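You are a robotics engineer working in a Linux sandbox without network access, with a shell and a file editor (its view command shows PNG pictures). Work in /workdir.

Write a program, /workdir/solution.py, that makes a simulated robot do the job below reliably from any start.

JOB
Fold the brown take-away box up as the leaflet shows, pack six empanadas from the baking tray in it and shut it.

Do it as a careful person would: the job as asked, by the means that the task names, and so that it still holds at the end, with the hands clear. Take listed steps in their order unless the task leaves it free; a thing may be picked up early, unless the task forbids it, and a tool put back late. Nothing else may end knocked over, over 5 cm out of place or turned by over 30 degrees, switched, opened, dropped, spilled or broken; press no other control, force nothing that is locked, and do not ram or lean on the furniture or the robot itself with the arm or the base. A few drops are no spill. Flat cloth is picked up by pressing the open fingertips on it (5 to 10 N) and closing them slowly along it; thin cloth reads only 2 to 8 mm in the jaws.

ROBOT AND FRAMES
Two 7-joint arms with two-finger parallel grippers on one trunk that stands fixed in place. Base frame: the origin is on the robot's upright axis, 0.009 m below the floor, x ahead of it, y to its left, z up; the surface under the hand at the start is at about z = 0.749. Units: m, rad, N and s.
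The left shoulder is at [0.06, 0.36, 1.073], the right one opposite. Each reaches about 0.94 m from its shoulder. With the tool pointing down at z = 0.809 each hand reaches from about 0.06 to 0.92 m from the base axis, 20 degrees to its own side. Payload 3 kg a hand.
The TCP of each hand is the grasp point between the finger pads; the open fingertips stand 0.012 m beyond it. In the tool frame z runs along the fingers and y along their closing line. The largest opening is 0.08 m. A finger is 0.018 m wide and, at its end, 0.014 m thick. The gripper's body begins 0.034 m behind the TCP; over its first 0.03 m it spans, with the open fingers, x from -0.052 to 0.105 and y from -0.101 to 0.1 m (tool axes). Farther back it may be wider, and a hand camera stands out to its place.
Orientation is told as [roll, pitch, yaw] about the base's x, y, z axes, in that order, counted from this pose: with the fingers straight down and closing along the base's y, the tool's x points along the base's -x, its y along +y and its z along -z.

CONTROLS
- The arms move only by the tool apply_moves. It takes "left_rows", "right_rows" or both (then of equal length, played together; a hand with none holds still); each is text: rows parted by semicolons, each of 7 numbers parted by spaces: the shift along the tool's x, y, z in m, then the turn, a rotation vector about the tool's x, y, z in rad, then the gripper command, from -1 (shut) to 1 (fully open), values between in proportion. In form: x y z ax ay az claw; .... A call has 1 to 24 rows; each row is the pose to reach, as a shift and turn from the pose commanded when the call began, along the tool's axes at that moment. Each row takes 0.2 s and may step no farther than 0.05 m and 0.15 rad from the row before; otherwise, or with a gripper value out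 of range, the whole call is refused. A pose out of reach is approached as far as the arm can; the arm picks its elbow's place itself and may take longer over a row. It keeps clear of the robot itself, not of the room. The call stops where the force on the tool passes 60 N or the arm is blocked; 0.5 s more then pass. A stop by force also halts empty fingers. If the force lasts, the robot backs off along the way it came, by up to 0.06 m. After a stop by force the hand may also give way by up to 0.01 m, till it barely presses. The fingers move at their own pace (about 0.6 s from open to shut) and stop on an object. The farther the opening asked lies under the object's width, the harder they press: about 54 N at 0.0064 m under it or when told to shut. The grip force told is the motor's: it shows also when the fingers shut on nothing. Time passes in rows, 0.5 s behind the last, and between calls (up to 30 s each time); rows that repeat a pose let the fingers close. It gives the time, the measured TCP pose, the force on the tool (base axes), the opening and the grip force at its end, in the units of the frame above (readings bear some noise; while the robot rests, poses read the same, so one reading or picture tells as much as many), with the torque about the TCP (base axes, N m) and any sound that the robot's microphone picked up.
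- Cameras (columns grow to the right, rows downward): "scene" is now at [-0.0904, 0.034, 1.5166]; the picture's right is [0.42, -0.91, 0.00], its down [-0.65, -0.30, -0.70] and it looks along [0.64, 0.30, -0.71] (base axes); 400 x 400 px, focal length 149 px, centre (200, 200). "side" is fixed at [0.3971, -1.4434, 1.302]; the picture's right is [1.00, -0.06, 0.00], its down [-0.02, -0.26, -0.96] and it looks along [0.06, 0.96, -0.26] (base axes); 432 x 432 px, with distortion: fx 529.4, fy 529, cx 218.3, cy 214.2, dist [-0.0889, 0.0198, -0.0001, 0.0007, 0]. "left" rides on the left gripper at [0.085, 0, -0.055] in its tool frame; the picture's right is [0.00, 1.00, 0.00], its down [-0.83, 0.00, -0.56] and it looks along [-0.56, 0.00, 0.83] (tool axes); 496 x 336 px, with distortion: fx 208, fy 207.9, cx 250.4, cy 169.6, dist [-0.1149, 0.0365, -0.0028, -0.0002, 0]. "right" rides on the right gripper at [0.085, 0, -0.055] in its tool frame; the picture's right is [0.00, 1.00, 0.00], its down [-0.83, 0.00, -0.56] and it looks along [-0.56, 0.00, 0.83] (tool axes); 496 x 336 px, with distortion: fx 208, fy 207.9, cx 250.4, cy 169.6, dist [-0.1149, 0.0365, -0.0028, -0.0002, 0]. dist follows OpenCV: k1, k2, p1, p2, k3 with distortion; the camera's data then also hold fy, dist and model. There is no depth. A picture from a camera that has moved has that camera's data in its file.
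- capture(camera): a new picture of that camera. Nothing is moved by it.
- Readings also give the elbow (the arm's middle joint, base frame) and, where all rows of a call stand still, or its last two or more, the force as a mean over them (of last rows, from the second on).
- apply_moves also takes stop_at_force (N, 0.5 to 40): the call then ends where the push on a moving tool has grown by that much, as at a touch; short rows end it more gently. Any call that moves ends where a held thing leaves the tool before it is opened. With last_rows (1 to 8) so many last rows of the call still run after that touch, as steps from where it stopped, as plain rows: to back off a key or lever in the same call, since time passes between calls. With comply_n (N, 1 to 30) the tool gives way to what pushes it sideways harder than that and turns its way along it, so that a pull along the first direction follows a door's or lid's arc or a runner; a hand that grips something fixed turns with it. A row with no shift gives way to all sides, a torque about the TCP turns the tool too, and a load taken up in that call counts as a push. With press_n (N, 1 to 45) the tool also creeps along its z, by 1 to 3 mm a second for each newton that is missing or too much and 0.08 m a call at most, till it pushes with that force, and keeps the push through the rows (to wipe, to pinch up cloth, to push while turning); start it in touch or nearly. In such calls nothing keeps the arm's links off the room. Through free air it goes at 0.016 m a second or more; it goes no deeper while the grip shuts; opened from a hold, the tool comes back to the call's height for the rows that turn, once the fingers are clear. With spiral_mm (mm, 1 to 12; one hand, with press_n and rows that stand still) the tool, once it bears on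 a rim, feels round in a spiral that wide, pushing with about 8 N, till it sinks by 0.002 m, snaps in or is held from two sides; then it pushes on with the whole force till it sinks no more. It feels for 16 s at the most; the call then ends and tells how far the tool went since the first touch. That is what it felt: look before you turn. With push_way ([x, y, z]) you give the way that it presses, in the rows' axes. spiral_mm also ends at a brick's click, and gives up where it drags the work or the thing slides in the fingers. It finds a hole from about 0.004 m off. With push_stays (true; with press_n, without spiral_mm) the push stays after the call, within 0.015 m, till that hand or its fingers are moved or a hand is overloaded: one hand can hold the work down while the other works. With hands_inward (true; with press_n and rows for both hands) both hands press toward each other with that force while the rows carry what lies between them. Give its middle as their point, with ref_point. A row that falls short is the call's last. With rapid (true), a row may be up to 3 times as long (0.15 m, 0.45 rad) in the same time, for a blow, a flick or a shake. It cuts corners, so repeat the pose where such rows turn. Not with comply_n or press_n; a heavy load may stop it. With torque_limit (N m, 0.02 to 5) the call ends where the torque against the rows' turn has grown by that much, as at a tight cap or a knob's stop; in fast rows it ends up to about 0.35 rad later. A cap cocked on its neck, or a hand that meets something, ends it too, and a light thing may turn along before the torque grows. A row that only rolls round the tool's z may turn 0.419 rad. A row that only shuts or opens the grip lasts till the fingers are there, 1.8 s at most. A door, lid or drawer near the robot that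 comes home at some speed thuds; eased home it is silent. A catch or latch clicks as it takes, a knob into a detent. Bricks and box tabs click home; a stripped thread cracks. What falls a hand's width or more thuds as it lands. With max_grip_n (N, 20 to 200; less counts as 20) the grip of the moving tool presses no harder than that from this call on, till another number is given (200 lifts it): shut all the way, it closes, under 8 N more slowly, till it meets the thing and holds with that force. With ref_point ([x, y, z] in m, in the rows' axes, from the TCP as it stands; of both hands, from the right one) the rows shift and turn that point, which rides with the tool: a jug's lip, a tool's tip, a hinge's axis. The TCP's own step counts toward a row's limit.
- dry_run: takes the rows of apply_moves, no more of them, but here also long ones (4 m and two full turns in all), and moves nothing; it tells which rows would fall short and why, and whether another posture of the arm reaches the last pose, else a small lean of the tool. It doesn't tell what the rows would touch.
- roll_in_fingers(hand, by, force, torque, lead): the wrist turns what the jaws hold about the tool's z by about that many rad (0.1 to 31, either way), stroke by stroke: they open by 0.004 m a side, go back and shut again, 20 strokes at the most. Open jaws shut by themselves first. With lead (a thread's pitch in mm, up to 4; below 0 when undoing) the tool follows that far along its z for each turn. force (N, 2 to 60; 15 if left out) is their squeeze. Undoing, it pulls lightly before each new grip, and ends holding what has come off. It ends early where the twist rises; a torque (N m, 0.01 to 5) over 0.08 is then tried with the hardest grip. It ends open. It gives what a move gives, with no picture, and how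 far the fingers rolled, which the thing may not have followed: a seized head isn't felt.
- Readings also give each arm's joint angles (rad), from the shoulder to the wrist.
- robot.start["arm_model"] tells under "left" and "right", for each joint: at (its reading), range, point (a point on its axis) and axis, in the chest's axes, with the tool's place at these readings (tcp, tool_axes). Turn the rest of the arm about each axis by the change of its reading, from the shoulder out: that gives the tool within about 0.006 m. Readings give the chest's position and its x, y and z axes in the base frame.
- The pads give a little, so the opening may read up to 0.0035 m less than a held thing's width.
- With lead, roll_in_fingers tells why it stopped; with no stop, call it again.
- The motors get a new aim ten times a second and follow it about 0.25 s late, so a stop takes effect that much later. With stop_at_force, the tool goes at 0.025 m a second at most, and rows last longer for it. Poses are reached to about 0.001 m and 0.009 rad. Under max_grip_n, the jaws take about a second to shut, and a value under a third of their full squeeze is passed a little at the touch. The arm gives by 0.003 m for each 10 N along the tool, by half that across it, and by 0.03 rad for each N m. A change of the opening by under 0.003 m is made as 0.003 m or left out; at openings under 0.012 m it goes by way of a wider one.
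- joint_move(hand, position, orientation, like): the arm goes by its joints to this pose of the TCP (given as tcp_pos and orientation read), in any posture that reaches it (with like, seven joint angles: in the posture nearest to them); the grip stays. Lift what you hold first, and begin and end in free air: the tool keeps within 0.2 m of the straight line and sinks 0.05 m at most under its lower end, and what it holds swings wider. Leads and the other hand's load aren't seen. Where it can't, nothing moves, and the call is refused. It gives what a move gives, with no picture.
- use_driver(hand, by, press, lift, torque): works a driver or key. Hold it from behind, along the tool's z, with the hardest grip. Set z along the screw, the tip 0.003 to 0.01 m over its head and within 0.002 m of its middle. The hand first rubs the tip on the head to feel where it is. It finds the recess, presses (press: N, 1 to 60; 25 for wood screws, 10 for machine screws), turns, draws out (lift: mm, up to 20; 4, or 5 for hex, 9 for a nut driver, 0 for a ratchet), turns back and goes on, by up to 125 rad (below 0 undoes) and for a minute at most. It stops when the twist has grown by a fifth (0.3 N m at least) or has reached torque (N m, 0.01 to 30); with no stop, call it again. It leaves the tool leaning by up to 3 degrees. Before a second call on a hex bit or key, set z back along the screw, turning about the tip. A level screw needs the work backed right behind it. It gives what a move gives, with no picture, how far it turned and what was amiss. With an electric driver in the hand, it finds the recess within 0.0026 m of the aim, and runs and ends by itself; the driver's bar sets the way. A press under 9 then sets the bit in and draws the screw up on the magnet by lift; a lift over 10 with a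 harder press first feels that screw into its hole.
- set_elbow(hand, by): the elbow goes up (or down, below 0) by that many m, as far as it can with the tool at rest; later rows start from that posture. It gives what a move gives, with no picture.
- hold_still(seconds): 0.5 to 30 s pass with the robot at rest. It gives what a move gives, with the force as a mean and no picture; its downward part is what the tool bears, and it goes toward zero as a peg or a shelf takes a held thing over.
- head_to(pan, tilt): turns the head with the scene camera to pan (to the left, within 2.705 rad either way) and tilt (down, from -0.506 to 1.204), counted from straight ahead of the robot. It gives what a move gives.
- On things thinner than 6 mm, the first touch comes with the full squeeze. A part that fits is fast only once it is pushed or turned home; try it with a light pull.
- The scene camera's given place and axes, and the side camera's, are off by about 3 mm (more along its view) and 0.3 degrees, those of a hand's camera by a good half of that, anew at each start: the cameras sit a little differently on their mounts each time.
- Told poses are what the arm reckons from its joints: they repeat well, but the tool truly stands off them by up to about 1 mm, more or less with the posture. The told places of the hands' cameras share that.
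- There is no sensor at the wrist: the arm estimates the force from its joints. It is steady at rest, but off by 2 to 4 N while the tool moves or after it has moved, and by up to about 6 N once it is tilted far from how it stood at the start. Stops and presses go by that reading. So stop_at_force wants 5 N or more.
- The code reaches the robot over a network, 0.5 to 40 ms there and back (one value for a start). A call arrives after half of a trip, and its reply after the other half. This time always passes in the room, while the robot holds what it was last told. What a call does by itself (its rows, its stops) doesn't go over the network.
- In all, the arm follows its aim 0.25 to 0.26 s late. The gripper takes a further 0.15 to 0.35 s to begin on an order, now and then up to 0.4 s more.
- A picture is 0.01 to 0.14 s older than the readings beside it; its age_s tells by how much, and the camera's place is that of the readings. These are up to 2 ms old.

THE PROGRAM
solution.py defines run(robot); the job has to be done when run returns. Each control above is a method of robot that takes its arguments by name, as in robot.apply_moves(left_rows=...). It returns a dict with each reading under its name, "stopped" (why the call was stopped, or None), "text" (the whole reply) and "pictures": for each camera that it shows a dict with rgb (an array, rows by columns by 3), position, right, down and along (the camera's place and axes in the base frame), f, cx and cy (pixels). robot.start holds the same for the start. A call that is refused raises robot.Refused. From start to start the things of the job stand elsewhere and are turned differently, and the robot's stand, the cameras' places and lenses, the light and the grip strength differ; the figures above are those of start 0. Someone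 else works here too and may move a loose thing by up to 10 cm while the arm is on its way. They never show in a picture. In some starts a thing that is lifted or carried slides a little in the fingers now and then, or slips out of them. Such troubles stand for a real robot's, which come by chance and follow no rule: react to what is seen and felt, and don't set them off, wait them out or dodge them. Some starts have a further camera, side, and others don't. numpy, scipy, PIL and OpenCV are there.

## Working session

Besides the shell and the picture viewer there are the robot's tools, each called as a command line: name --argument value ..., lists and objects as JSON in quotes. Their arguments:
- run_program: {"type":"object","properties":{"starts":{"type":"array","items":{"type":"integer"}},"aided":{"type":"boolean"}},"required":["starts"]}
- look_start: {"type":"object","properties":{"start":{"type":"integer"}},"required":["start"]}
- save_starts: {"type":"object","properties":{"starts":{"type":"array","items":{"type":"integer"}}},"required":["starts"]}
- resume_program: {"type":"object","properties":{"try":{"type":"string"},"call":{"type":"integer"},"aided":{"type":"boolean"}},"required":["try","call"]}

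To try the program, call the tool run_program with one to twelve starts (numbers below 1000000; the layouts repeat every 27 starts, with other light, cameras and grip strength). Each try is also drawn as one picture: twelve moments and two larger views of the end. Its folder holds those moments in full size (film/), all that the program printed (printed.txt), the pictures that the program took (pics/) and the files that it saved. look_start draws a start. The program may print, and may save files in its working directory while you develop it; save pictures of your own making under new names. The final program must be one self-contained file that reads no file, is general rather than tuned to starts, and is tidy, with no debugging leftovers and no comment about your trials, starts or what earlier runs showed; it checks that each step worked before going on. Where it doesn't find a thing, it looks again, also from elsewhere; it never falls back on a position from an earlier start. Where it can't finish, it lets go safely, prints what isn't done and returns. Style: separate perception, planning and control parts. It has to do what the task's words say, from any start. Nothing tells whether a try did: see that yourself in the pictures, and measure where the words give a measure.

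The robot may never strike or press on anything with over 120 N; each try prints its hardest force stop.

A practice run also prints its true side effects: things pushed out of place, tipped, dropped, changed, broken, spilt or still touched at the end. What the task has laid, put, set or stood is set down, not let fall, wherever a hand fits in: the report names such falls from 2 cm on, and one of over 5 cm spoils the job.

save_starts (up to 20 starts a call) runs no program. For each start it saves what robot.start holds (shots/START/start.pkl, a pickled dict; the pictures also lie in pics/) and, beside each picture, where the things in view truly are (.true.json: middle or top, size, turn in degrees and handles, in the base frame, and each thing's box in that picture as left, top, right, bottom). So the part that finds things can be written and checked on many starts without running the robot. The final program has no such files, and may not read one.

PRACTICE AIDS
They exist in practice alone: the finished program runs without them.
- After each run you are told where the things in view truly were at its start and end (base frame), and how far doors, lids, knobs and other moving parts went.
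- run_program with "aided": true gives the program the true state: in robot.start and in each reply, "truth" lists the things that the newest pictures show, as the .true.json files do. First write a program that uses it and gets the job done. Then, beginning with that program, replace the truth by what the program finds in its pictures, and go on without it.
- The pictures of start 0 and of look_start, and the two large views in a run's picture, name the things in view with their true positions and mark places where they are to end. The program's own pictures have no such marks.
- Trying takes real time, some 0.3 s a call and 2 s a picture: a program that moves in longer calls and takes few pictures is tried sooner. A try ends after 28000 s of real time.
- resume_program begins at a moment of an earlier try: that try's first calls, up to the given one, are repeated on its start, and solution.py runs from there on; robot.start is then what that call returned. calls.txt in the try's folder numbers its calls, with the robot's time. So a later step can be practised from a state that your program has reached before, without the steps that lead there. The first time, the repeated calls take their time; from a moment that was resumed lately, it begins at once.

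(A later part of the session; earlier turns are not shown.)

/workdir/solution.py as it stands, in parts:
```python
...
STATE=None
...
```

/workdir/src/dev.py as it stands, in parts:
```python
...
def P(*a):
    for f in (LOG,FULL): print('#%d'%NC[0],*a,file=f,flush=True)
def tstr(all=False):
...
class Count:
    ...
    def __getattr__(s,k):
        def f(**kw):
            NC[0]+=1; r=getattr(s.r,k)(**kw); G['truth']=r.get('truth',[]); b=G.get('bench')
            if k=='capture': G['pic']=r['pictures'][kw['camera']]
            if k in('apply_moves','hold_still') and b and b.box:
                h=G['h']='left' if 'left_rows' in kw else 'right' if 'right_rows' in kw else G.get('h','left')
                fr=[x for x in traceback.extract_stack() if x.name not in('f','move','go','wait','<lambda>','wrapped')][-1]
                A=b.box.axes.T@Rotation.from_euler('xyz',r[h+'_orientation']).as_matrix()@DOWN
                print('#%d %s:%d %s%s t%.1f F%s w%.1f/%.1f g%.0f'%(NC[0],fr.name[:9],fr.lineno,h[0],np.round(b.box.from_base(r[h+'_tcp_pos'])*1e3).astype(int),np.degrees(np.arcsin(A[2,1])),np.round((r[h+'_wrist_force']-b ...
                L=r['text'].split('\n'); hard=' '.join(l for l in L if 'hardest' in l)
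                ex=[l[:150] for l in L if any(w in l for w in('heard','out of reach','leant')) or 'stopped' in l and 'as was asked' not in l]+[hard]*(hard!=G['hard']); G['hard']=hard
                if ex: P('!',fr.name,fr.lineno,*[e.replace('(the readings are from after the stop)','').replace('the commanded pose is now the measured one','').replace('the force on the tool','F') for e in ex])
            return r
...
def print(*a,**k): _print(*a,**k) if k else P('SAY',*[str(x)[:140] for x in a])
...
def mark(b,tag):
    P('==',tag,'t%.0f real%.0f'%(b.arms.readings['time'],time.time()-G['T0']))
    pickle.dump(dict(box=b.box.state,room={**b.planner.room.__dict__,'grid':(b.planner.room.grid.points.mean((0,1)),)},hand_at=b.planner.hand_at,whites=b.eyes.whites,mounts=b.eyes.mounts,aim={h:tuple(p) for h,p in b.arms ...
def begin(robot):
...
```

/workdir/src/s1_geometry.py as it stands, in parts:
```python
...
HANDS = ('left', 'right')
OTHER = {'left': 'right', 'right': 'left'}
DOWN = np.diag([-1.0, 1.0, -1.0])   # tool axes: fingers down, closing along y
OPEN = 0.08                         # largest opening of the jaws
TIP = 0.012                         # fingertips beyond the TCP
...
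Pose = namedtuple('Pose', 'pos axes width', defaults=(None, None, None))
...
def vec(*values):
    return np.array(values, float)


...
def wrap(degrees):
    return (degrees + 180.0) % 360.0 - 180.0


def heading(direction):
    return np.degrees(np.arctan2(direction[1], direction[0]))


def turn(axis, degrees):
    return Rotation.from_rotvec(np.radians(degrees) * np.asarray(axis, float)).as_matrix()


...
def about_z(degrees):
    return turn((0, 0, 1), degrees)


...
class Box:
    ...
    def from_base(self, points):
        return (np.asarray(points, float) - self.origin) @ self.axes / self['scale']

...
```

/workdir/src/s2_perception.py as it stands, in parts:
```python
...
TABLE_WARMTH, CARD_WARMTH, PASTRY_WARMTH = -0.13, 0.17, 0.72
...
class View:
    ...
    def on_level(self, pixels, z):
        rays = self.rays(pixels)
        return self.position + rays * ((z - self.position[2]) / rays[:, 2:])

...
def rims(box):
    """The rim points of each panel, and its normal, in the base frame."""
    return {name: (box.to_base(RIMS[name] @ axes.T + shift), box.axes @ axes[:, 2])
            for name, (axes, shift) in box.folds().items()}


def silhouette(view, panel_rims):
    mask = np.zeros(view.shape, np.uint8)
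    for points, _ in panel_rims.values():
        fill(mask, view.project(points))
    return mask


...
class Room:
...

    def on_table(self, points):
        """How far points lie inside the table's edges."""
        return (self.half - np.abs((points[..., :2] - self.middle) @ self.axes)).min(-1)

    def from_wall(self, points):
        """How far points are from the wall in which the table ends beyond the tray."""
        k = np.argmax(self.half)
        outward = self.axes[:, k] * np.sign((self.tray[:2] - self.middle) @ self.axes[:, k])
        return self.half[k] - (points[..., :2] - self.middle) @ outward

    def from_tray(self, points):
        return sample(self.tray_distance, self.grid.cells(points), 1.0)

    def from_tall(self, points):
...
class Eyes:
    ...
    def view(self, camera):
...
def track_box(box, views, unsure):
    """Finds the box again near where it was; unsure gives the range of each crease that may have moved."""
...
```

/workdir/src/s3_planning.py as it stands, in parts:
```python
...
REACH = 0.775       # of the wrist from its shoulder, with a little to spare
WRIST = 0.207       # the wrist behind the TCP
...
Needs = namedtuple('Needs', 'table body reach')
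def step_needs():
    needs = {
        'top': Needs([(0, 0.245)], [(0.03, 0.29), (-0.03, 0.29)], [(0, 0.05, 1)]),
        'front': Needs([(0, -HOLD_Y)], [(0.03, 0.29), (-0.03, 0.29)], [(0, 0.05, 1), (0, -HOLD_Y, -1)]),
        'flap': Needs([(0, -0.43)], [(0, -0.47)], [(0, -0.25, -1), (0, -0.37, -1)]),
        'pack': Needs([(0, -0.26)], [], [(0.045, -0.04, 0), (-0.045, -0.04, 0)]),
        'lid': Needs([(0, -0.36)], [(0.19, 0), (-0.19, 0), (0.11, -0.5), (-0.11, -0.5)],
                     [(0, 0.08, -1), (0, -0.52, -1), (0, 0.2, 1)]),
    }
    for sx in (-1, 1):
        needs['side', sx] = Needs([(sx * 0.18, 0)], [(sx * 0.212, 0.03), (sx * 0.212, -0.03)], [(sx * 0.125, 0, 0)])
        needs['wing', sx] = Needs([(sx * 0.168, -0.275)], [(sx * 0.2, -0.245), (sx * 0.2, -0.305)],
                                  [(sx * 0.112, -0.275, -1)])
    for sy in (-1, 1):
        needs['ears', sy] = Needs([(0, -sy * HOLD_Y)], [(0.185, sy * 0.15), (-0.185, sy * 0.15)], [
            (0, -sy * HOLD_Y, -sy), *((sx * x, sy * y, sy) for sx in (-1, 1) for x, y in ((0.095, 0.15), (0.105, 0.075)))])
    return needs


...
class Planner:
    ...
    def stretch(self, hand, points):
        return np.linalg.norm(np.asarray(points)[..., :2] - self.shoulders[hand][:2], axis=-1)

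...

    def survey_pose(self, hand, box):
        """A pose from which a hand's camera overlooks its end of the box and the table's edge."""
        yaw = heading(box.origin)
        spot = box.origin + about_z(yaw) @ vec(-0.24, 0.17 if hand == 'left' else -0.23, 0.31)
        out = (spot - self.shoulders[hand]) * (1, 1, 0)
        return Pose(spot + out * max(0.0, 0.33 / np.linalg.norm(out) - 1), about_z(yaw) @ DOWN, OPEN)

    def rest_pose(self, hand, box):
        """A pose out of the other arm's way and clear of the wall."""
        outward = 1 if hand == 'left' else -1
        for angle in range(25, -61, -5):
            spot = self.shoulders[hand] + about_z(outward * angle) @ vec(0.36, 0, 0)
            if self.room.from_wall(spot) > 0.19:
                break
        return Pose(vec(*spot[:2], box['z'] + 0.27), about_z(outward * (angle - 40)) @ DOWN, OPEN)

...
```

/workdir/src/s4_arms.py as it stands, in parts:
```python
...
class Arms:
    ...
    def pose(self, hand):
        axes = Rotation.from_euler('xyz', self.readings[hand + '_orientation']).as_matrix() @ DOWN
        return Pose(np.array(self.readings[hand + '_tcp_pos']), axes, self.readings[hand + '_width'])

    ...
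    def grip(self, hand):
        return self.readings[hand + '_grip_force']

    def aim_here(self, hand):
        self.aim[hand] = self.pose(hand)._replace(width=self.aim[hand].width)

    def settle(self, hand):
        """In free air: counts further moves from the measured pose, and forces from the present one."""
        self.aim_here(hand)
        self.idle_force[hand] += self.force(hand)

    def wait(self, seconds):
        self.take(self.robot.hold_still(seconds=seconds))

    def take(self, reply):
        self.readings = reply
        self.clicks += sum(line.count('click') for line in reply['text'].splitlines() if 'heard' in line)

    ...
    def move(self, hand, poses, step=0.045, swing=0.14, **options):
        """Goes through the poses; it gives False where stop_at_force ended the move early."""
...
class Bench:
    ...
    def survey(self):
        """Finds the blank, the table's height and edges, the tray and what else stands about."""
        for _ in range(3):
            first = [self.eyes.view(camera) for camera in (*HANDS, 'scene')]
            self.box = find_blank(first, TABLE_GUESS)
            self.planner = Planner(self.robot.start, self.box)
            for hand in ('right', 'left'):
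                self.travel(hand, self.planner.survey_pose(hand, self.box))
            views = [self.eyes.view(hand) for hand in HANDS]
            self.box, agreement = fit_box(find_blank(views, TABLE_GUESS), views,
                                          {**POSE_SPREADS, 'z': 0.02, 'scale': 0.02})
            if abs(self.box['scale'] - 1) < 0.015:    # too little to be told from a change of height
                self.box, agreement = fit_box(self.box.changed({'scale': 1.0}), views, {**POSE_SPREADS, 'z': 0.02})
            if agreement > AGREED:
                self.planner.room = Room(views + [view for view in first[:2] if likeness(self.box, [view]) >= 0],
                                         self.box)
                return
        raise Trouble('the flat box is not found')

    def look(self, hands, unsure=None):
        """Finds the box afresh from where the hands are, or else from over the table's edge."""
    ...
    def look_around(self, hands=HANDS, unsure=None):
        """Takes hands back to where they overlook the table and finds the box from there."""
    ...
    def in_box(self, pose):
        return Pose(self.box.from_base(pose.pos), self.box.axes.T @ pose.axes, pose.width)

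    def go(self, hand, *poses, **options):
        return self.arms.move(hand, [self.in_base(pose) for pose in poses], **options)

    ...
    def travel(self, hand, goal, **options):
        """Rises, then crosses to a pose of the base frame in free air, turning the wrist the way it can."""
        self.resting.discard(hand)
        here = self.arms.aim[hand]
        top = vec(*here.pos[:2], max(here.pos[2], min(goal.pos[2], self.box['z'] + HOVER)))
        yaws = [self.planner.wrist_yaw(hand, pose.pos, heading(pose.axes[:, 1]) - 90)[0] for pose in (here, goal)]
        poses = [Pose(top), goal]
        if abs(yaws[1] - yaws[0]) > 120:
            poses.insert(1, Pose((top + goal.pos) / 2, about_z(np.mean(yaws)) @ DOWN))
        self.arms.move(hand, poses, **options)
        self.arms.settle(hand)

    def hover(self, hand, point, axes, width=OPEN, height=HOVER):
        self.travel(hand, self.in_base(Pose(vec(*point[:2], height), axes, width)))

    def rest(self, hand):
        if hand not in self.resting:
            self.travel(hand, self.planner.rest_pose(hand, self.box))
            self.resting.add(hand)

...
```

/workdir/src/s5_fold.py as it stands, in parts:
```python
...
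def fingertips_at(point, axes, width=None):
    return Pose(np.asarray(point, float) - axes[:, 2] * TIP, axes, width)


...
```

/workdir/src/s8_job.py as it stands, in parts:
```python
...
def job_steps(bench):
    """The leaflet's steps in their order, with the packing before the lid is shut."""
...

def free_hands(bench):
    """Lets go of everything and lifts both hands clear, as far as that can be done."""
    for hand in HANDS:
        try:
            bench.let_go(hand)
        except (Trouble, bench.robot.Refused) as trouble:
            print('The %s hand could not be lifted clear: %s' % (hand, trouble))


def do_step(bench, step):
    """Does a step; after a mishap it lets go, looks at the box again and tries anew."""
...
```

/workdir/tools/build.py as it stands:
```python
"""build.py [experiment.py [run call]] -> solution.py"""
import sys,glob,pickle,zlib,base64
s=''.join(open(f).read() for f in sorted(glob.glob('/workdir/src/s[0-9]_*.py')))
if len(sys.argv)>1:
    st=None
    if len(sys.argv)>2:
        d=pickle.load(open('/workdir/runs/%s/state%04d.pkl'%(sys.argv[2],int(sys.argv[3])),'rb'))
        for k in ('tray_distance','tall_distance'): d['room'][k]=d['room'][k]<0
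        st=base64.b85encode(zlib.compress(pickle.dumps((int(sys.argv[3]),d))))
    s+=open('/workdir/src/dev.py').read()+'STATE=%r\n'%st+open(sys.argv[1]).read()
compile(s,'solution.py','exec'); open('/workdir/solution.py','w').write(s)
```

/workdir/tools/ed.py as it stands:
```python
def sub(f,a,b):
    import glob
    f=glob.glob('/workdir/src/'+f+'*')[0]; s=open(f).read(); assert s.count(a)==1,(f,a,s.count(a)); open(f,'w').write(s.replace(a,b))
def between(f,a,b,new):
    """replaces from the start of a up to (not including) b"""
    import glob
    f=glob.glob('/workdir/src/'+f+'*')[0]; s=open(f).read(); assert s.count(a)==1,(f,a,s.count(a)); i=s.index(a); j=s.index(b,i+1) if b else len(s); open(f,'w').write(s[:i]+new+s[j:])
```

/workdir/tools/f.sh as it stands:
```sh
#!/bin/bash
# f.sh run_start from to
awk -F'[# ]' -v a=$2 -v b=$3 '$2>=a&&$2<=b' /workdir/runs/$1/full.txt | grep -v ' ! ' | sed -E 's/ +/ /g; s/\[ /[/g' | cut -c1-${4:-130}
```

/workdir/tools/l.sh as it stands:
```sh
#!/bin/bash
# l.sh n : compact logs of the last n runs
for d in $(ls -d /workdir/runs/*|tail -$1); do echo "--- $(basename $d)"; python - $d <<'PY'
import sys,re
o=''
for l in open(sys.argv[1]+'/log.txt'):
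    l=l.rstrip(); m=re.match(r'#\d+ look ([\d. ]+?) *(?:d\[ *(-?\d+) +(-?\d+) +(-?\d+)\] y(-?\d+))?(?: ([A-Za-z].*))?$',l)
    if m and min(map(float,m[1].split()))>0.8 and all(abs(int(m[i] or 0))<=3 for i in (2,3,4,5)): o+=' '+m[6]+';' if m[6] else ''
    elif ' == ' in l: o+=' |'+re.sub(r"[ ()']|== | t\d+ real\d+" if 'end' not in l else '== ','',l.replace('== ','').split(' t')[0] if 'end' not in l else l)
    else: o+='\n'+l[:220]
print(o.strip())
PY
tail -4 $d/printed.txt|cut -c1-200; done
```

View /workdir/runs/051_start1/film.png

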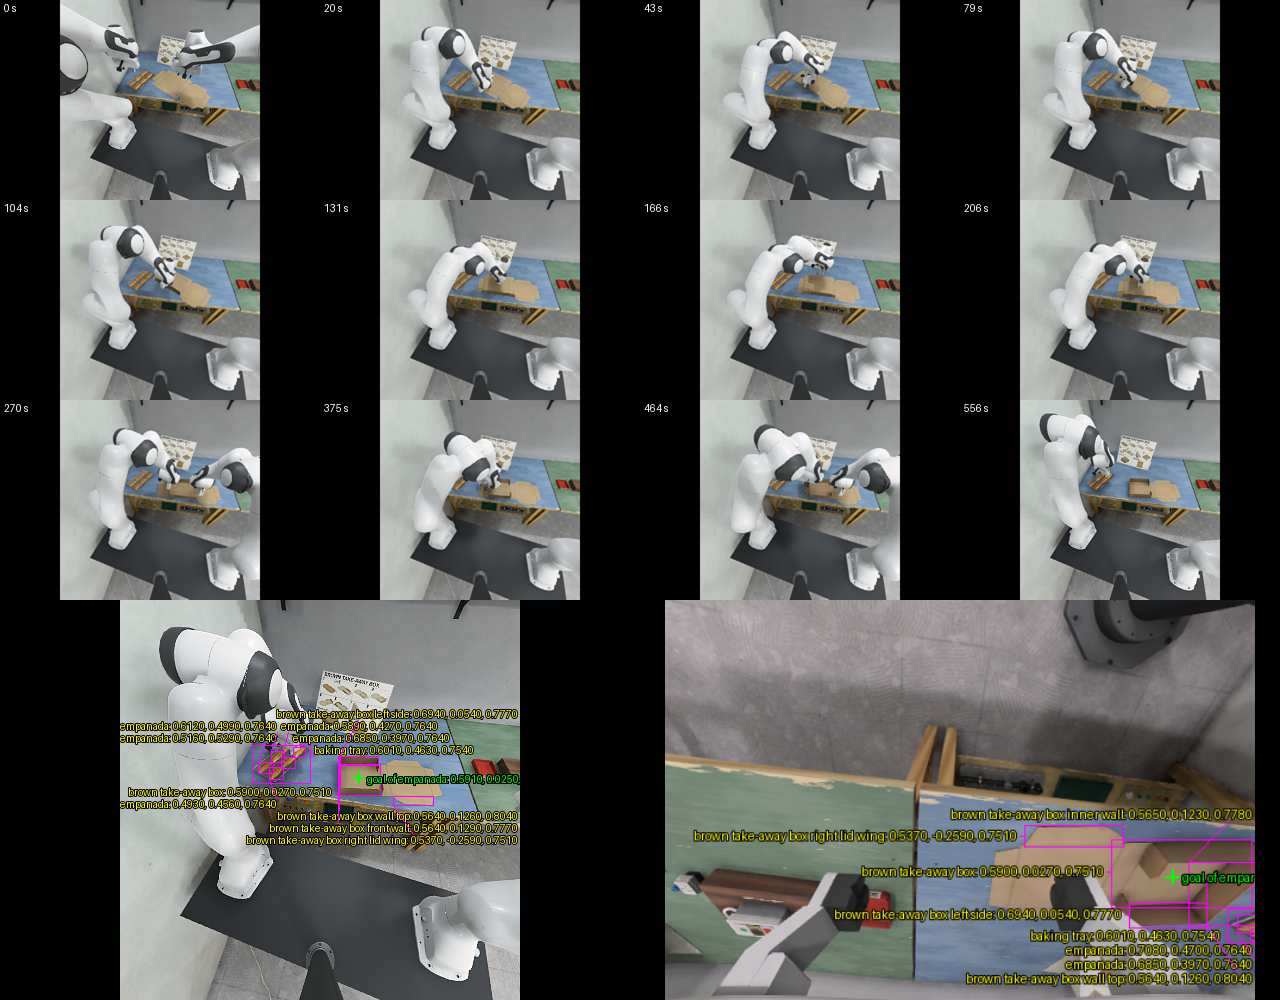

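```bash
cd /workdir && tools/f.sh 051_start1 312 340; python - <<'E'
exec(open('tools/t.py').read())
d=pickle.load(open('shots/1/start.pkl','rb'))
print(d['arm_model']['left']); print(d['left_elbow'],d['left_joint angles']); print([k for k in d]); print(d['text'][-600:])
E
```

```text
#312 latch_inn:1080 l[2 103 22] t0.1 F[4 -1 0] w7.9/6.8 g10 d[2 0 1] y-0 top=84 lid=1
#313 let_go:797 l[2 103 150] t0.1 F[0 0 -2] w79.7/80.0 g0 d[2 0 0] y-0 top=83
#314 let_go:797 r[3 -180 150] t0.3 F[1 0 1] w79.9/80.0 g0 
#315 look 0.99 d[-1 -2 0] y-0 fro 92(90) S+ 91(79)
#315 == ('wing', -1) t506 real454
#316 travel:781 l[-65 341 230] t0.3 F[0 -1 1] w79.7/80.0 g0 S+=89 S-=89
#316 TROUBLE in slide_box stopped in row 9 (left hand): the arm was blocked (forearm o
#316 SAY Trying again to fold a wing of the lid up: stopped in row 9 (left hand): the arm was blocked (forearm on something outsid
#317 let_go:797 l[-67 341 233] t0.3 F[0 0 1] w79.7/80.0 g0 
#318 let_go:797 r[1 -180 154] t0.3 F[0 1 0] w79.9/80.0 g0 
#319 travel:781 l[-143 271 273] t1.0 F[1 1 1] w79.7/80.0 g0 
#319 TROUBLE in look_around stopped in row 6 (left hand): the arm was blocked (forearm o
#319 SAY Trying again to fold a wing of the lid up: stopped in row 6 (left hand): the arm was blocked (forearm on something outsid
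#320 let_go:797 l[-143 270 276] t1.0 F[1 1 0] w79.7/80.0 g0 
#321 let_go:797 r[2 -181 156] t0.3 F[0 0 0] w79.9/80.0 g0 
#322 travel:781 l[-212 204 310] t0.2 F[0 -1 -1] w79.7/80.0 g0 
#323 travel:781 r[-272 -192 310] t-0.0 F[0 0 -2] w79.9/80.0 g0 
#325 around 0.99 d[-2 0 0] y-0
#326 travel:781 r[-301 -486 271] t0.0 F[0 1 0] w79.9/80.0 g0 
#327 travel:781 l[-109 -1 150] t-0.3 F[-1 1 0] w79.7/80.0 g0 
#328 look 0.99 d[1 -1 0] y-1
#329 slide_box:839 l[-109 -1 41] t0.2 F[0 0 1] w49.9/50.0 g0 
#330 pinch:823 l[-109 0 40] t0.2 F[-1 -1 1] w2.4/0.0 g48 d[-3 0 0] y0 S-=90 bac=-0
#331 slide_box:842 l[-109 -1 40] t0.1 F[-1 -1 2] w2.4/0.0 g20 d[-2 0 0] y1
#332 slide_box:843 l[-109 -1 40] t0.1 F[-1 -1 2] w79.9/80.0 g0 
#333 travel:781 l[-109 1 151] t0.2 F[0 -2 1] w79.9/80.0 g0 
#334 look 0.99 d[0 -1 0] y0
#334 slid to [0.5921 0.0274] 14 miss [-3. 0.] 0.5
#335 travel:781 l[-74 384 250] t-0.6 F[-1 0 -1] w79.9/80.0 g0 
#335 END stopped in row 12 (left hand): the arm was blocked; the commanded pose is now the measured one
#336 let_go:797 l[-75 384 253] t-0.5 F[0 1 0] w79.9/80.0 g0 
#337 let_go:797 r[-333 -470 272] t-0.1 F[0 -1 1] w79.9/80.0 g0 
#338 travel:781 l[48 379 241] t0.0 F[0 0 -1] w79.9/80.0 g0 
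#340 travel:781 l[185 332 100] t-0.2 F[-1 0 1] w79.9/80.0 g0 
{'at': [-0.26599, -0.47997, 0.03665, 2.67489, 0.02059, 0.94632, -0.24609], 'range': [[-2.86234, 2.86234], [-1.72788, 1.72788], [-2.86234, 2.86234], [0.10472, 3.03687], [-2.86234, 2.86234], [-0.57596, 3.12414], [-3.64774, 2.07694]], 'point': [[0.06, 0.36, 0.0], [0.06, 0.36, 0.0], [-0.0808, 0.3216, 0.2803], [-0.0094, 0.3379, 0.3184], [0.34, 0.4238, 0.1608], [0.34, 0.4238, 0.1608], [0.4253, 0.4452, 0.0538]], 'axis': [[0.0, 0.0, -1.0], [-0.2629, 0.9648, 0.0], [0.4455, 0.1214, -0.887], [-0.2314, 0.9727, 0.0169], [-0.7869, -0.1974, 0.5846], [-0.2432, 0.97, 0.0001], [-0.0001, -0.0002, 1.0]], 'slides': [False, False, False, False, False, False, False], 'tcp': [0.4253, 0.4453, -0.0462], 'tool_axes': [[-1.0, 0.0004, -0.0001], [0.0004, 1.0, 0.0002], [0.0001, 0.0002, -1.0]]}
[-0.009, 0.3378, 1.3908] [-0.265, -0.48, 0.037, 2.676, 0.021, 0.946, -0.246]
['stopped', 'text', 'time', 'left_tcp_pos', 'left_orientation', 'left_wrist_force', 'left_moment', 'left_width', 'left_grip_force', 'left_joint angles', 'left_elbow', 'right_tcp_pos', 'right_orientation', 'right_wrist_force', 'right_moment', 'right_width', 'right_grip_force', 'right_joint angles', 'right_elbow', 'chest position', 'chest axes', 'head pan, tilt', 'pictures', 'arm_model']
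ft_moment: [0.0, 0.0, 0.0]
left_width: 0.0799
left_grip_force: 0.2
left_joint angles: [-0.265, -0.48, 0.037, 2.676, 0.021, 0.946, -0.246]
left_elbow: [-0.009, 0.3378, 1.3908]
right_tcp_pos: [0.4854, 0.0144, 1.0309]
right_orientation: [0.0, 0.0, 0.0]
right_wrist_force: [0.0, 0.0, 0.0]
right_moment: [0.0, 0.0, 0.0]
right_width: 0.0799
right_grip_force: 0.0
right_joint angles: [0.649, 0.096, 0.073, 2.056, -0.009, 0.99, 0.728]
right_elbow: [0.146, -0.2871, 1.38]
chest position: [-0.0002, -0.0001, 1.0731]
chest axes: [[1.0, 0.0, 0.0], [0.0, 1.0, 0.0], [0.0, 0.0, 1.0]]
head pan, tilt: [0.302, 0.967]
```

```bash
cd /workdir && cat > src/x3.py <<'E'
def el(b,h,tag):
    r=b.arms.readings; s=b.planner.shoulders[h]; e=np.array(r[h+'_elbow']); w=b.arms.pose(h).pos-s; w[2]=0; w/=np.linalg.norm(w)
    P(tag,h,'t%.0f off %.3f z %.3f wall %.3f'%(r['time'],np.cross(w,e-s)[2],e[2],b.planner.room.from_wall(e)),np.round(r[h+'_joint angles'],2),r['stopped'] or '')
def run(robot):
    b=begin(robot); P('shoulder wall',b.planner.room.from_wall(b.planner.shoulders['left']))
    for h in HANDS: el(b,h,'start')
    b.arms.take(b.robot.set_elbow(hand='left',by=0.15)); el(b,'left','set'); P(b.arms.readings['text'][:300],b.arms.readings['text'][-300:])
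    b.arms.take(b.robot.set_elbow(hand='left',by=0.15)); el(b,'left','set2')
    b.arms.aim_here('left')
    b.rest('right'); el(b,'right','rest')
    for yaw in (0,-90,0,90,0,-170,0):
        b.hover('left',(0,0),about_z(yaw)@DOWN); el(b,'left','yaw%d'%yaw)
        b.go('left',*[Pose()]*20); el(b,'left','  still')
    t=b.box.from_base(b.planner.room.tray)
    for k in range(2):
        b.hover('left',t,about_z(-30)@DOWN); el(b,'left','tray')
        b.hover('left',(0,0),DOWN); el(b,'left','box')
E
python tools/build.py src/x3.py 051_start1 315
```

```text
(no output)
```

resume_program --try "051_start1" --call 315 --aided true

```text
start 1: the program ran to its end; ended at 580 s after 21 calls; force stops 0; side effects: none; picture: runs/055_start1/film.png
truly, at the start (base frame, m): brown take-away box middle [0.662, 0.118, 0.751], turned 157.0 degrees; empanada middle [0.708, 0.47, 0.764], turned -20.0 degrees; brown take-away box inside top [0.661, 0.116, 0.752], turned 157.0 degrees; empanada middle [0.493, 0.456, 0.764], turned -14.0 degrees; empanada middle [0.685, 0.397, 0.764], turned -13.0 degrees; empanada middle [0.516, 0.529, 0.764], turned -19.0 degrees; empanada middle [0.589, 0.427, 0.764], turned -22.0 degrees; empanada middle [0.612, 0.499, 0.764], turned -15.0 degrees; brown take-away box right back ear middle [0.489, 0.047, 0.751], turned to 0.0 degrees (shut 90.0, open 0.0); brown take-away box right lid wing middle [0.447, -0.078, 0.751], turned to 0.0 degrees (shut 90.0, open 0.0); brown take-away box back wall middle [0.611, -0.004, 0.751], turned to -0.0 degrees (shut 90.0, open 0.0); brown take-away box lid middle [0.562, -0.122, 0.751], turned to 0.0 degrees (shut 90.0, open 0.0); brown take-away box right side middle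 [0.539, 0.169, 0.751], turned to 0.0 degrees (shut 90.0, open 0.0); baking tray middle [0.601, 0.463, 0.754], turned 73.0 degrees; brown take-away box right front ear middle [0.59, 0.291, 0.751], turned to -0.0 degrees (shut 90.0, open 0.0); brown take-away box lid flap middle [0.515, -0.236, 0.751], turned to 0.0 degrees (shut 90.0, open 0.0)
truly, at the end (base frame, m): brown take-away box middle [0.586, 0.023, 0.751], turned -169.0 degrees; empanada middle [0.708, 0.47, 0.764], turned -20.0 degrees; brown take-away box inside top [0.586, 0.021, 0.752], turned -169.0 degrees; empanada middle [0.493, 0.456, 0.764], turned -14.0 degrees; empanada middle [0.685, 0.397, 0.764], turned -13.0 degrees; empanada middle [0.516, 0.529, 0.764], turned -19.0 degrees; empanada middle [0.589, 0.427, 0.764], turned -22.0 degrees; empanada middle [0.612, 0.499, 0.764], turned -15.0 degrees; brown take-away box wall top middle [0.566, 0.124, 0.804], turned to 82.6 degrees (shut 90.0, open 0.0); brown take-away box inner wall middle [0.567, 0.121, 0.778], turned to 96.5 degrees (shut 90.0, open 0.0); brown take-away box left side middle [0.691, 0.044, 0.777], turned to 89.0 degrees (shut 90.0, open 0.0); brown take-away box front wall middle [0.565, 0.127, 0.777], turned to 89.5 degrees (shut 90.0, open 0.0); brown take-away box right side middle [0.481, 0.002, 0.777], turned to 89.0 degrees (shut 90.0, open 0.0); brown take-away box left front ear middle [0.642, 0.139, 0.777], turned to 89.6 degrees (shut 90.0, open 0.0); brown take-away box left back ear middle [0.683, -0.063, 0.778], turned to 89.8 degrees (shut 90.0, open 0.0); brown take-away box right front ear middle [0.49, 0.109, 0.777], turned to 89.6 degrees (shut 90.0, open 0.0)
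truly, parts that move: brown take-away box right back ear turns from 90 (shut) to 0 (open) degrees: 0 at the start, -19.7 to 153.4 on the way, 89 at the end; brown take-away box right lid wing turns from 90 (shut) to 0 (open) degrees: 0 at the start, 0 to 0.1 on the way, 0.1 at the end; brown take-away box back wall turns from 90 (shut) to 0 (open) degrees: -0 at the start, -1 to 0.3 on the way, -0.3 at the end; brown take-away box lid turns from 90 (shut) to 0 (open) degrees: 0 at the start, 0 to 0.8 on the way, 0.3 at the end; brown take-away box right side turns from 90 (shut) to 0 (open) degrees: 0 at the start, 0 to 144.6 on the way, 89 at the end; brown take-away box right front ear turns from 90 (shut) to 0 (open) degrees: -0 at the start, -19.7 to 152.4 on the way, 89.6 at the end; brown take-away box lid flap turns from 90 (shut) to 0 (open) degrees: 0 at the start, 0 to 0 on the way, 0 at the end; brown take-away box left lid wing turns from 90 (shut) to 0 (open) degrees: 0 at the start, 0 to 0.7 on the way, 0.7 at the end
```

```bash
cd /workdir && tools/l.sh 1
```

```text
--- 055_start1
#315 shoulder wall 0.25731645386546304
#315 start left t506 off -0.086 z 1.340 wall 0.420 [ 1.24  0.41 -0.81  2.16  0.44  0.75  0.32]
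#315 start right t506 off 0.042 z 1.334 wall 0.888 [ 0.72  0.4  -0.39  2.03  0.22  0.76 -1.57]
#316 set left t507 off -0.065 z 1.346 wall 0.402 [ 1.1   0.36 -0.67  2.17  0.34  0.72  0.39]
#316 time: 506.9
left_tcp_pos: [0.5676, 0.1237, 0.8998]
left_orientation: [0.002, 0.005, 0.19]
left_wrist_force: [-2.3, -1.6, 0.3]
left_moment: [0.18, -0.1, 0.06]
left_width: 0.0797
left_grip_force: 0.2
left_joint angles: [1.098, 0.36, -0.668, 2.168, 0.34, 0.723, 0.391]
left_elbow: [0.1839, 0.2301, 1.345 ht_width: 0.0799
right_grip_force: 0.0
right_joint angles: [0.723, 0.403, -0.387, 2.026, 0.222, 0.756, -1.574]
right_elbow: [0.2259, -0.2549, 1.334]
chest position: [-0.0003, -0.0004, 1.0731]
chest axes: [[1.0, 0.0, 0.0001], [0.0, 1.0, 0.0003], [-0.0001, -0.0003, 1.0]]
head pan, tilt: [0.302, 0.967]
#317 set2 left t508 off -0.036 z 1.351 wall 0.377 [ 0.84  0.31 -0.41  2.17  0.19  0.7   0.49]
#318 rest right t512 off -0.110 z 1.371 wall 1.024 [ 0.17 -0.61 -0.61  2.7  -0.4   0.99 -0.39]
#319 yaw0 left t514 off -0.040 z 1.322 wall 0.421 [ 0.89  0.46 -0.34  1.93  0.21  0.78  0.62]
#320   still left t519 off -0.040 z 1.322 wall 0.421 [ 0.89  0.46 -0.34  1.93  0.21  0.78  0.62]
#321 yaw-90 left t522 off -0.005 z 1.324 wall 0.396 [ 0.61  0.44 -0.05  1.93  0.03  0.78 -0.83]
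#322   still left t527 off -0.005 z 1.324 wall 0.396 [ 0.61  0.44 -0.05  1.93  0.03  0.78 -0.83]
#323 yaw0 left t530 off -0.036 z 1.322 wall 0.418 [ 0.86  0.46 -0.31  1.93  0.2   0.78  0.63]
#324   still left t535 off -0.036 z 1.322 wall 0.418 [ 0.86  0.46 -0.31  1.93  0.2   0.78  0.63]
#325 yaw90 left t538 off -0.077 z 1.313 wall 0.450 [ 1.14  0.52 -0.62  1.91  0.4   0.83  2.07]
#326   still left t542 off -0.077 z 1.312 wall 0.450 [ 1.14  0.53 -0.62  1.91  0.4   0.83  2.07]
#327 yaw0 left t546 off -0.037 z 1.321 wall 0.420 [ 0.87  0.46 -0.32  1.93  0.2   0.78  0.63]
#328   still left t550 off -0.038 z 1.321 wall 0.420 [ 0.87  0.46 -0.32  1.93  0.2   0.78  0.63]
#329 yaw-170 left t555 off 0.018 z 1.324 wall 0.376 [ 0.42  0.44  0.16  1.93 -0.1   0.78 -2.14]
#330   still left t560 off 0.018 z 1.324 wall 0.376 [ 0.42  0.44  0.16  1.93 -0.1   0.78 -2.14]
#331 yaw0 left t565 off -0.040 z 1.322 wall 0.421 [ 0.88  0.46 -0.34  1.93  0.21  0.78  0.63]
#332   still left t569 off -0.040 z 1.322 wall 0.421 [ 0.88  0.46 -0.34  1.93  0.21  0.78  0.62]
#333 tray left t572 off -0.043 z 1.350 wall 0.290 [ 0.28  0.32 -0.47  2.17  0.22  0.71 -0.68]
#334 box left t575 off -0.038 z 1.321 wall 0.420 [ 0.87  0.46 -0.32  1.93  0.19  0.78  0.64]
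#335 tray left t578 off -0.040 z 1.351 wall 0.287 [ 0.26  0.31 -0.45  2.18  0.22  0.69 -0.68]
#336 box left t580 off -0.040 z 1.319 wall 0.423 [ 0.88  0.47 -0.33  1.92  0.2   0.79  0.64]
```

```bash
cd /workdir && python - <<'E'
s=open('src/x3.py').read()
s=s[:s.index('def run')]+'''def run(robot):
    b=begin(robot); g=b.planner.rest_pose('left',b.box); a=b.arms.aim['left']; P(g.pos)
    try:
        for k in range(1,9):
            b.arms.move('left',[Pose(a.pos+(g.pos-a.pos)*k/8,g.axes)],0.02); el(b,'left','k%d'%k); P(b.arms.readings['left_elbow'],b.arms.pose('left').pos)
    except Trouble as e: el(b,'left','stop'); P(b.arms.readings['left_elbow'],b.arms.pose('left').pos)
    b.robot.head_to(pan=0.9,tilt=0.3); cv2.imwrite('s.png',b.robot.capture(camera='scene')['pictures']['scene']['rgb'][:,:,::-1])
'''
open('src/x3.py','w').write(s)
E
python tools/build.py src/x3.py 051_start1 315
```

```text
(no output)
```

resume_program --try "051_start1" --call 315 --aided true

```text
start 1: the program ran to its end; ended at 517 s after 9 calls; force stops 0; side effects: none; picture: runs/056_start1/film.png
truly, at the start (base frame, m): brown take-away box middle [0.662, 0.118, 0.751], turned 157.0 degrees; empanada middle [0.708, 0.47, 0.764], turned -20.0 degrees; brown take-away box inside top [0.661, 0.116, 0.752], turned 157.0 degrees; empanada middle [0.493, 0.456, 0.764], turned -14.0 degrees; empanada middle [0.685, 0.397, 0.764], turned -13.0 degrees; empanada middle [0.516, 0.529, 0.764], turned -19.0 degrees; empanada middle [0.589, 0.427, 0.764], turned -22.0 degrees; empanada middle [0.612, 0.499, 0.764], turned -15.0 degrees; brown take-away box right back ear middle [0.489, 0.047, 0.751], turned to 0.0 degrees (shut 90.0, open 0.0); brown take-away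 box right lid wing middle [0.447, -0.078, 0.751], turned to 0.0 degrees (shut 90.0, open 0.0); brown take-away box back wall middle [0.611, -0.004, 0.751], turned to -0.0 degrees (shut 90.0, open 0.0); brown take-away box lid middle [0.562, -0.122, 0.751], turned to 0.0 degrees (shut 90.0, open 0.0); brown take-away box right side middle [0.539, 0.169, 0.751], turned to 0.0 degrees (shut 90.0, open 0.0); baking tray middle [0.601, 0.463, 0.754], turned 73.0 degrees; brown take-away box right front ear middle [0.59, 0.291, 0.751], turned to -0.0 degrees (shut 90.0, open 0.0); brown take-away box lid flap middle [0.515, -0.236, 0.751], turned to 0.0 degrees (shut 90.0, open 0.0)
truly, at the end (base frame, m): brown take-away box middle [0.586, 0.023, 0.751], turned -169.0 degrees; empanada middle [0.708, 0.47, 0.764], turned -20.0 degrees; brown take-away box inside top [0.586, 0.021, 0.752], turned -169.0 degrees; empanada middle [0.493, 0.456, 0.764], turned -14.0 degrees; empanada middle [0.685, 0.397, 0.764], turned -13.0 degrees; empanada middle [0.516, 0.529, 0.764], turned -19.0 degrees; empanada middle [0.589, 0.427, 0.764], turned -22.0 degrees; empanada middle [0.612, 0.499, 0.764], turned -15.0 degrees; brown take-away box back wall middle [0.612, -0.107, 0.751], turned to -0.3 degrees (shut 90.0, open 0.0); brown take-away box right back ear middle [0.53, -0.094, 0.778], turned to 89.0 degrees (shut 90.0, open 0.0); brown take-away box left back ear middle [0.683, -0.063, 0.778], turned to 89.8 degrees (shut 90.0, open 0.0); brown take-away box lid middle [0.637, -0.232, 0.751], turned to 0.3 degrees (shut 90.0, open 0.0); brown take-away box left lid wing middle [0.759, -0.211, 0.751], turned to 0.7 degrees (shut 90.0, open 0.0); brown take-away box right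 lid wing middle [0.517, -0.259, 0.751], turned to 0.1 degrees (shut 90.0, open 0.0); brown take-away box right side middle [0.481, 0.002, 0.777], turned to 89.0 degrees (shut 90.0, open 0.0); brown take-away box left side middle [0.691, 0.044, 0.777], turned to 89.0 degrees (shut 90.0, open 0.0)
truly, parts that move: brown take-away box right back ear turns from 90 (shut) to 0 (open) degrees: 0 at the start, 0 to 89 on the way, 89 at the end; brown take-away box right lid wing turns from 90 (shut) to 0 (open) degrees: 0 at the start, 0 to 0.1 on the way, 0.1 at the end; brown take-away box back wall turns from 90 (shut) to 0 (open) degrees: -0 at the start, -0.3 to -0 on the way, -0.3 at the end; brown take-away box lid turns from 90 (shut) to 0 (open) degrees: 0 at the start, 0 to 0.3 on the way, 0.3 at the end; brown take-away box right side turns from 90 (shut) to 0 (open) degrees: 0 at the start, 0 to 89 on the way, 89 at the end; brown take-away box right front ear turns from 90 (shut) to 0 (open) degrees: -0 at the start, -0 to 89.6 on the way, 89.6 at the end; brown take-away box lid flap turns from 90 (shut) to 0 (open) degrees: 0 at the start, 0 to 0 on the way, 0 at the end; brown take-away box wall top turns from 90 (shut) to 0 (open) degrees: 82.6 at the start, 82.6 to 82.6 on the way, 82.6 at the end
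```

```bash
cd /workdir && tools/l.sh 1
```

```text
--- 056_start1
#315 [0.4075 0.4531 1.0203]
#316 k1 left t508 off -0.055 z 1.366 wall 0.370 [ 1.2   0.24 -0.81  2.3   0.28  0.69 -0.25]
#316 [0.163, 0.2599, 1.3658] [0.5472 0.1652 0.9147]
#317 k2 left t509 off -0.021 z 1.384 wall 0.319 [ 1.22  0.08 -0.89  2.41  0.1   0.68 -0.19]
#317 [0.147, 0.309, 1.3842] [0.527  0.2063 0.9296]
#318 k3 left t510 off 0.026 z 1.392 wall 0.257 [ 1.16 -0.1  -0.92  2.5  -0.12  0.7  -0.1 ]
#318 [0.1281, 0.369, 1.3918] [0.5071 0.2471 0.9449]
#319 k4 left t512 off 0.071 z 1.391 wall 0.198 [ 1.08 -0.27 -0.93  2.57 -0.32  0.76 -0.03]
#319 [0.1, 0.4249, 1.391] [0.4873 0.2881 0.9597]
#320 k5 left t513 off 0.103 z 1.383 wall 0.156 [ 0.94 -0.42 -0.89  2.63 -0.44  0.84 -0.03]
#320 [0.064, 0.4631, 1.383] [0.4678 0.3292 0.9748]
#321 k6 left t514 off 0.133 z 1.369 wall 0.122 [ 0.83 -0.56 -0.87  2.66 -0.53  0.93 -0.06]
#321 [0.0242, 0.4919, 1.369] [0.4477 0.3703 0.9897]
#322 ! run 1256 the left forearm leant on something, up to 22 N stopped in row 2 (left hand): the arm was blocked;
#322 stop left t516 off 0.123 z 1.374 wall 0.132 [ 0.76 -0.54 -0.81  2.67 -0.49  0.92 -0.1 ] stopped in row 2 (left hand): the arm was blocked; the commanded pose is now the measured one
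#322 [0.0191, 0.481, 1.3742] [0.4452 0.3762 0.9908]
```

View /workdir/runs/056_start1/s.png

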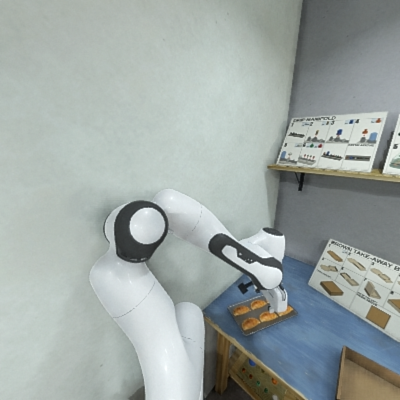

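```bash
cd /workdir
python - <<'E'
exec(open('tools/ed.py').read())
sub('s4','''    def wait(self, seconds):''','''    def raise_elbow(self, hand):
        """Untwists the upper arm, which else swings the elbow out when the hand is drawn back."""
        for _ in range(3):
            if abs(self.readings[hand + '_joint angles'][2]) > 0.3:
                self.take(self.robot.set_elbow(hand=hand, by=0.15))

    def wait(self, seconds):''')
sub('s4','''        self.arms.move(hand, poses, **options)
        self.arms.settle(hand)
''','''        self.arms.move(hand, poses, **options)
        self.arms.raise_elbow(hand)
        self.arms.settle(hand)
''')
sub('s3','vec(0.36, 0, 0)','vec(0.44, 0, 0)')
sub('s3','''    def survey_pose(self, hand, box):
        """A pose from which a hand's camera overlooks its end of the box and the table's edge."""''','''    def survey_pose(self, hand, box, least_stretch):
        """A pose from which a hand's camera overlooks its end of the box and the table's edge."""''')
sub('s3','0.33 / np.linalg.norm(out)','least_stretch / np.linalg.norm(out)')
sub('s4','''                self.travel(hand, self.planner.survey_pose(hand, self.box))
            views''','''                self.travel(hand, self.planner.survey_pose(hand, self.box, 0.33))
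            views''')
sub('s4','''self.planner.survey_pose(hand, self.box))
        box, agreement''','''self.planner.survey_pose(hand, self.box, 0.42))
        box, agreement''')
sub('s8','''                free_hands(bench)
                bench.look_around()''','''                free_hands(bench)
                for hand in HANDS:
                    bench.rest(hand)
                bench.look_around()''')
sub('s3',"'pack': Needs([(0, -0.26)], [], [(0.045, -0.04, 0), (-0.045, -0.04, 0)]),","'pack': Needs([], [], [(0.048, -0.05, 1), (-0.048, -0.05, 1)]),")
E
cat >> src/s2_perception.py <<'E'


Pastry = namedtuple('Pastry', 'middle yaw length width')
PASTRY_RIM = 0.0115     # height over the table at which an empanada is widest


def find_pastries(view, box):
    """The empanadas that lie by themselves outside the box and show whole in a picture."""
    on_card = cv2.dilate(silhouette(view, rims(box)), np.ones((9, 9))) > 0
    mask = ndimage.binary_opening(view.seen & (view.warmth > np.where(on_card, PASTRY_WARMTH, 0.45)))
    clear = ndimage.binary_erosion(view.seen, iterations=2)
    pastries = []
    for contour in cv2.findContours(mask.astype(np.uint8), cv2.RETR_EXTERNAL, cv2.CHAIN_APPROX_NONE)[0]:
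        pixels = contour[:, 0]
        if len(pixels) < 40 or not clear[pixels[:, 1], pixels[:, 0]].all():
            continue
        outline = view.on_level(pixels + 0.5, box['z'] + PASTRY_RIM)
        moments = cv2.moments(1000 * outline[:, :2].astype(np.float32))
        yaw = heading((moments['mu20'] - moments['mu02'], 2 * moments['mu11'])) / 2
        local = outline @ about_z(yaw)
        length, width, _ = np.ptp(local, axis=0)
        if 0.07 < length < 0.112 and 0.033 < width < 0.057:
            pastries.append(Pastry(about_z(yaw) @ (local.min(0) + local.max(0)) / 2, yaw, length, width))
    return pastries
E
cat > src/s6_pack.py <<'E'


# ======================================================================
# Control: packing
# ======================================================================

TRAY_FLOOR = 0.0035
GRIP_HEIGHT = 0.007     # of the fingertips over an empanada's underside
LOWEST_IN_BOX = 0.0115  # of the fingertips, with the hand's body just over the walls
LIFT, LIFT_OVER_WALL = 0.036, 0.062     # of a carried empanada's underside
ROWS = {'front': 0.042, 'back': -0.048, 'middle': -0.005}


class Packer:
    """Lays the empanadas in the box in two columns of three."""

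    def __init__(self, bench):
        self.bench, self.arms, self.planner = bench, bench.arms, bench.planner
        self.hand = bench.planner.hand_at[1]
        self.length = self.width = self.grip_width = None

    def pastries_in_view(self):
        return find_pastries(self.bench.eyes.view(self.hand), self.bench.box)

    def overlook(self, point):
        """Takes the camera to where it sees a point of the table and all round it."""
        planner, shoulder = self.planner, self.planner.shoulders[self.hand]
        yaw = heading(point - shoulder)
        spot = shoulder + about_z(yaw) @ vec(np.clip(planner.stretch(self.hand, point) - 0.08, 0.4, 0.72), 0, 0)
        spot = planner.room.off_wall(spot, 0.17)
        self.bench.travel(self.hand, Pose(vec(*spot[:2], self.bench.box['z'] + 0.24), about_z(yaw) @ DOWN, OPEN))

    def grasp(self, pastry, height, width):
        """The pose astride an empanada, leaning as little as the arm's reach and the wall ask for."""
        planner = self.planner
        away = heading(pastry.middle - planner.shoulders[self.hand])
        yaw = away + wrap(2 * (pastry.yaw - away)) / 2
        for lean in range(0, 27, 2):
            axes = about_z(yaw) @ turn((0, 1, 0), -lean) @ DOWN
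            if planner.stretch(self.hand, pastry.middle - (WRIST + TIP) * axes[:, 2]) < REACH:
                break
        return fingertips_at((*pastry.middle[:2], self.bench.box['z'] + height), axes, width)

    def pick(self, pastry):
        """Grips an empanada just firmly enough to carry it."""
        arms, hand = self.arms, self.hand
        for _ in range(3):
            self.bench.travel(hand, self.grasp(pastry, 0.075, OPEN), max_grip_n=200)
            aimed = pastry.middle
            pastry = min(self.pastries_in_view(), key=lambda seen: np.linalg.norm(seen.middle - aimed), default=None)
            if pastry is None:
                return False
            if np.linalg.norm(pastry.middle - aimed) < 0.01:
                break
        self.length, self.width = pastry.length, (pastry.width + pastry.length / 2) / 2
        width = self.grip_width + 0.0005 if self.grip_width else self.width - 0.001
        arms.move(hand, [self.grasp(pastry, height, width + 0.013) for height in (0.075, 0.075, 0.04)])
        arms.move(hand, [self.grasp(pastry, TRAY_FLOOR + GRIP_HEIGHT, width + 0.013)], 0.01)
        for _ in range(12):
            arms.move(hand, [Pose(width=width + 0.005)] * 5)
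            arms.move(hand, [Pose(width=width)] * 5)
            if arms.grip(hand) > 2.2:
                self.grip_width = width
                return True
            width -= 0.0005
        return False

    def place(self, x, y):
        bench, arms, hand = self.bench, self.arms, self.hand
        here = bench.in_box(arms.aim[hand])
        low, high = LIFT + GRIP_HEIGHT, LIFT_OVER_WALL + GRIP_HEIGHT
        bench.go(hand, Pose(vec(*here.pos[:2], low + TIP)), step=0.01)
        bench.go(hand, fingertips_at((x, 0.175, low), DOWN), fingertips_at((x, 0.175, high), DOWN),
                 fingertips_at((x, y, high), DOWN), step=0.02, swing=0.1)
        bench.box, agreement = track_box(bench.box, [bench.eyes.view(hand)], {})
        P('carried',agreement,arms.grip(hand),tstr(True))
        bench.go(hand, fingertips_at((x, y, high), DOWN), fingertips_at((x, y, LOWEST_IN_BOX), DOWN), step=0.008)
        bench.go(hand, *[Pose(width=self.grip_width + 0.006)] * 5)
        bench.go(hand, fingertips_at((x, y, 0.08), DOWN), step=0.015)

    def spread(self, x):
        """Pushes the front and the back empanada of a column apart with the backs of the fingers."""
        bench, hand = self.bench, self.hand

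        def at(z, width):
            return fingertips_at((x, ROWS['middle'], z), DOWN, width)

        bench.go(hand, at(0.06, 0), *[Pose()] * 4)
        bench.go(hand, at(LOWEST_IN_BOX, 0), step=0.008)
        widths = np.linspace(0, self.width + 0.008, 9)[2:]
        bench.go(hand, *[at(LOWEST_IN_BOX, width) for width in widths for _ in range(2)], *[Pose()] * 4)
        bench.go(hand, *[Pose(width=self.width - 0.01)] * 4, at(0.08, None), step=0.015)

    def pack(self):
        bench = self.bench
        bench.rest(OTHER[self.hand])
        for sx in (1, -1):
            for row in ROWS:
                if row == 'middle':
                    self.spread(sx * (self.length / 2 + 0.001))
                self.overlook(self.planner.room.tray)
                pastry = min(self.pastries_in_view(), key=lambda p: self.planner.stretch(self.hand, p.middle) + 9 * (self.planner.room.from_tray(p.middle[None])[0] > 0))
                P('pick',self.pick(pastry),self.length,self.width,self.grip_width,self.arms.grip(self.hand))
                self.place(sx * (self.length / 2 + 0.001), ROWS[row])
                bench.hover(self.hand, (-0.04, 0), DOWN, height=0.17)
                bench.look([self.hand])
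                P(emp())
E
python - <<'E'
exec(open('/workdir/tools/ed.py').read())
between('s2','''    def from_wall(self''','''    def from_tray''','''    def from_wall(self, points):
        """How far points are from the wall in which the table ends beyond the tray."""
        return self.half.max() - (points[..., :2] - self.middle) @ self.to_wall[:2]

    def off_wall(self, point, gap):
        """The nearest point that keeps a gap to that wall."""
        return point - self.to_wall * max(0.0, gap - self.from_wall(point))

''')
sub('s2','''    def on_table(self, points):''','''    @property
    def to_wall(self):
        lengthwise = self.axes[:, np.argmax(self.half)]
        return vec(*lengthwise, 0) * np.sign((self.tray[:2] - self.middle) @ lengthwise)

    def on_table(self, points):''')
between('dev','def traypics',None,'''def emp():
    b=G['bench']; return ' '.join('(%d,%d,%d y%d%s)'%(*np.round(b.box.from_base(t['centre'])*1e3),wrap(t['yaw']-b.box['yaw']),' t%d'%t['tilt'] if t['tilt']>2 else '') for t in G['truth'] if t['name']=='empanada' and b.box.from_base(t['centre'])[1]<0.2)
''')
sub('dev',"if x.name not in('f','move','go','wait','<lambda>','wrapped')","if x.name not in('f','move','go','wait','<lambda>','wrapped','travel','hover')")
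E
cat > src/x.py <<'E'
def run(robot):
    b=begin(robot); steps=job_steps(b)
    if STATE: steps=steps[[s.key for s in steps].index(G['tag']):]
    try:
        while steps:
            b.steps_left=[s.key for s in steps]; mark(b,steps[0].key)
            if steps[0].key==UNTIL: break
            do_step(b,steps.pop(0))
    except Trouble as e: P('END',e); free_hands(b)
    P('== end t%.0f real%.0f'%(b.arms.readings['time'],time.time()-G['T0']))
UNTIL='lid'
E
python tools/build.py src/x.py 051_start6 597
```

```text
Traceback (most recent call last):
  File "<stdin>", line 17, in <module>
  File "<string>", line 7, in between
AssertionError: ('/workdir/src/dev.py', 'def traypics', 0)
```

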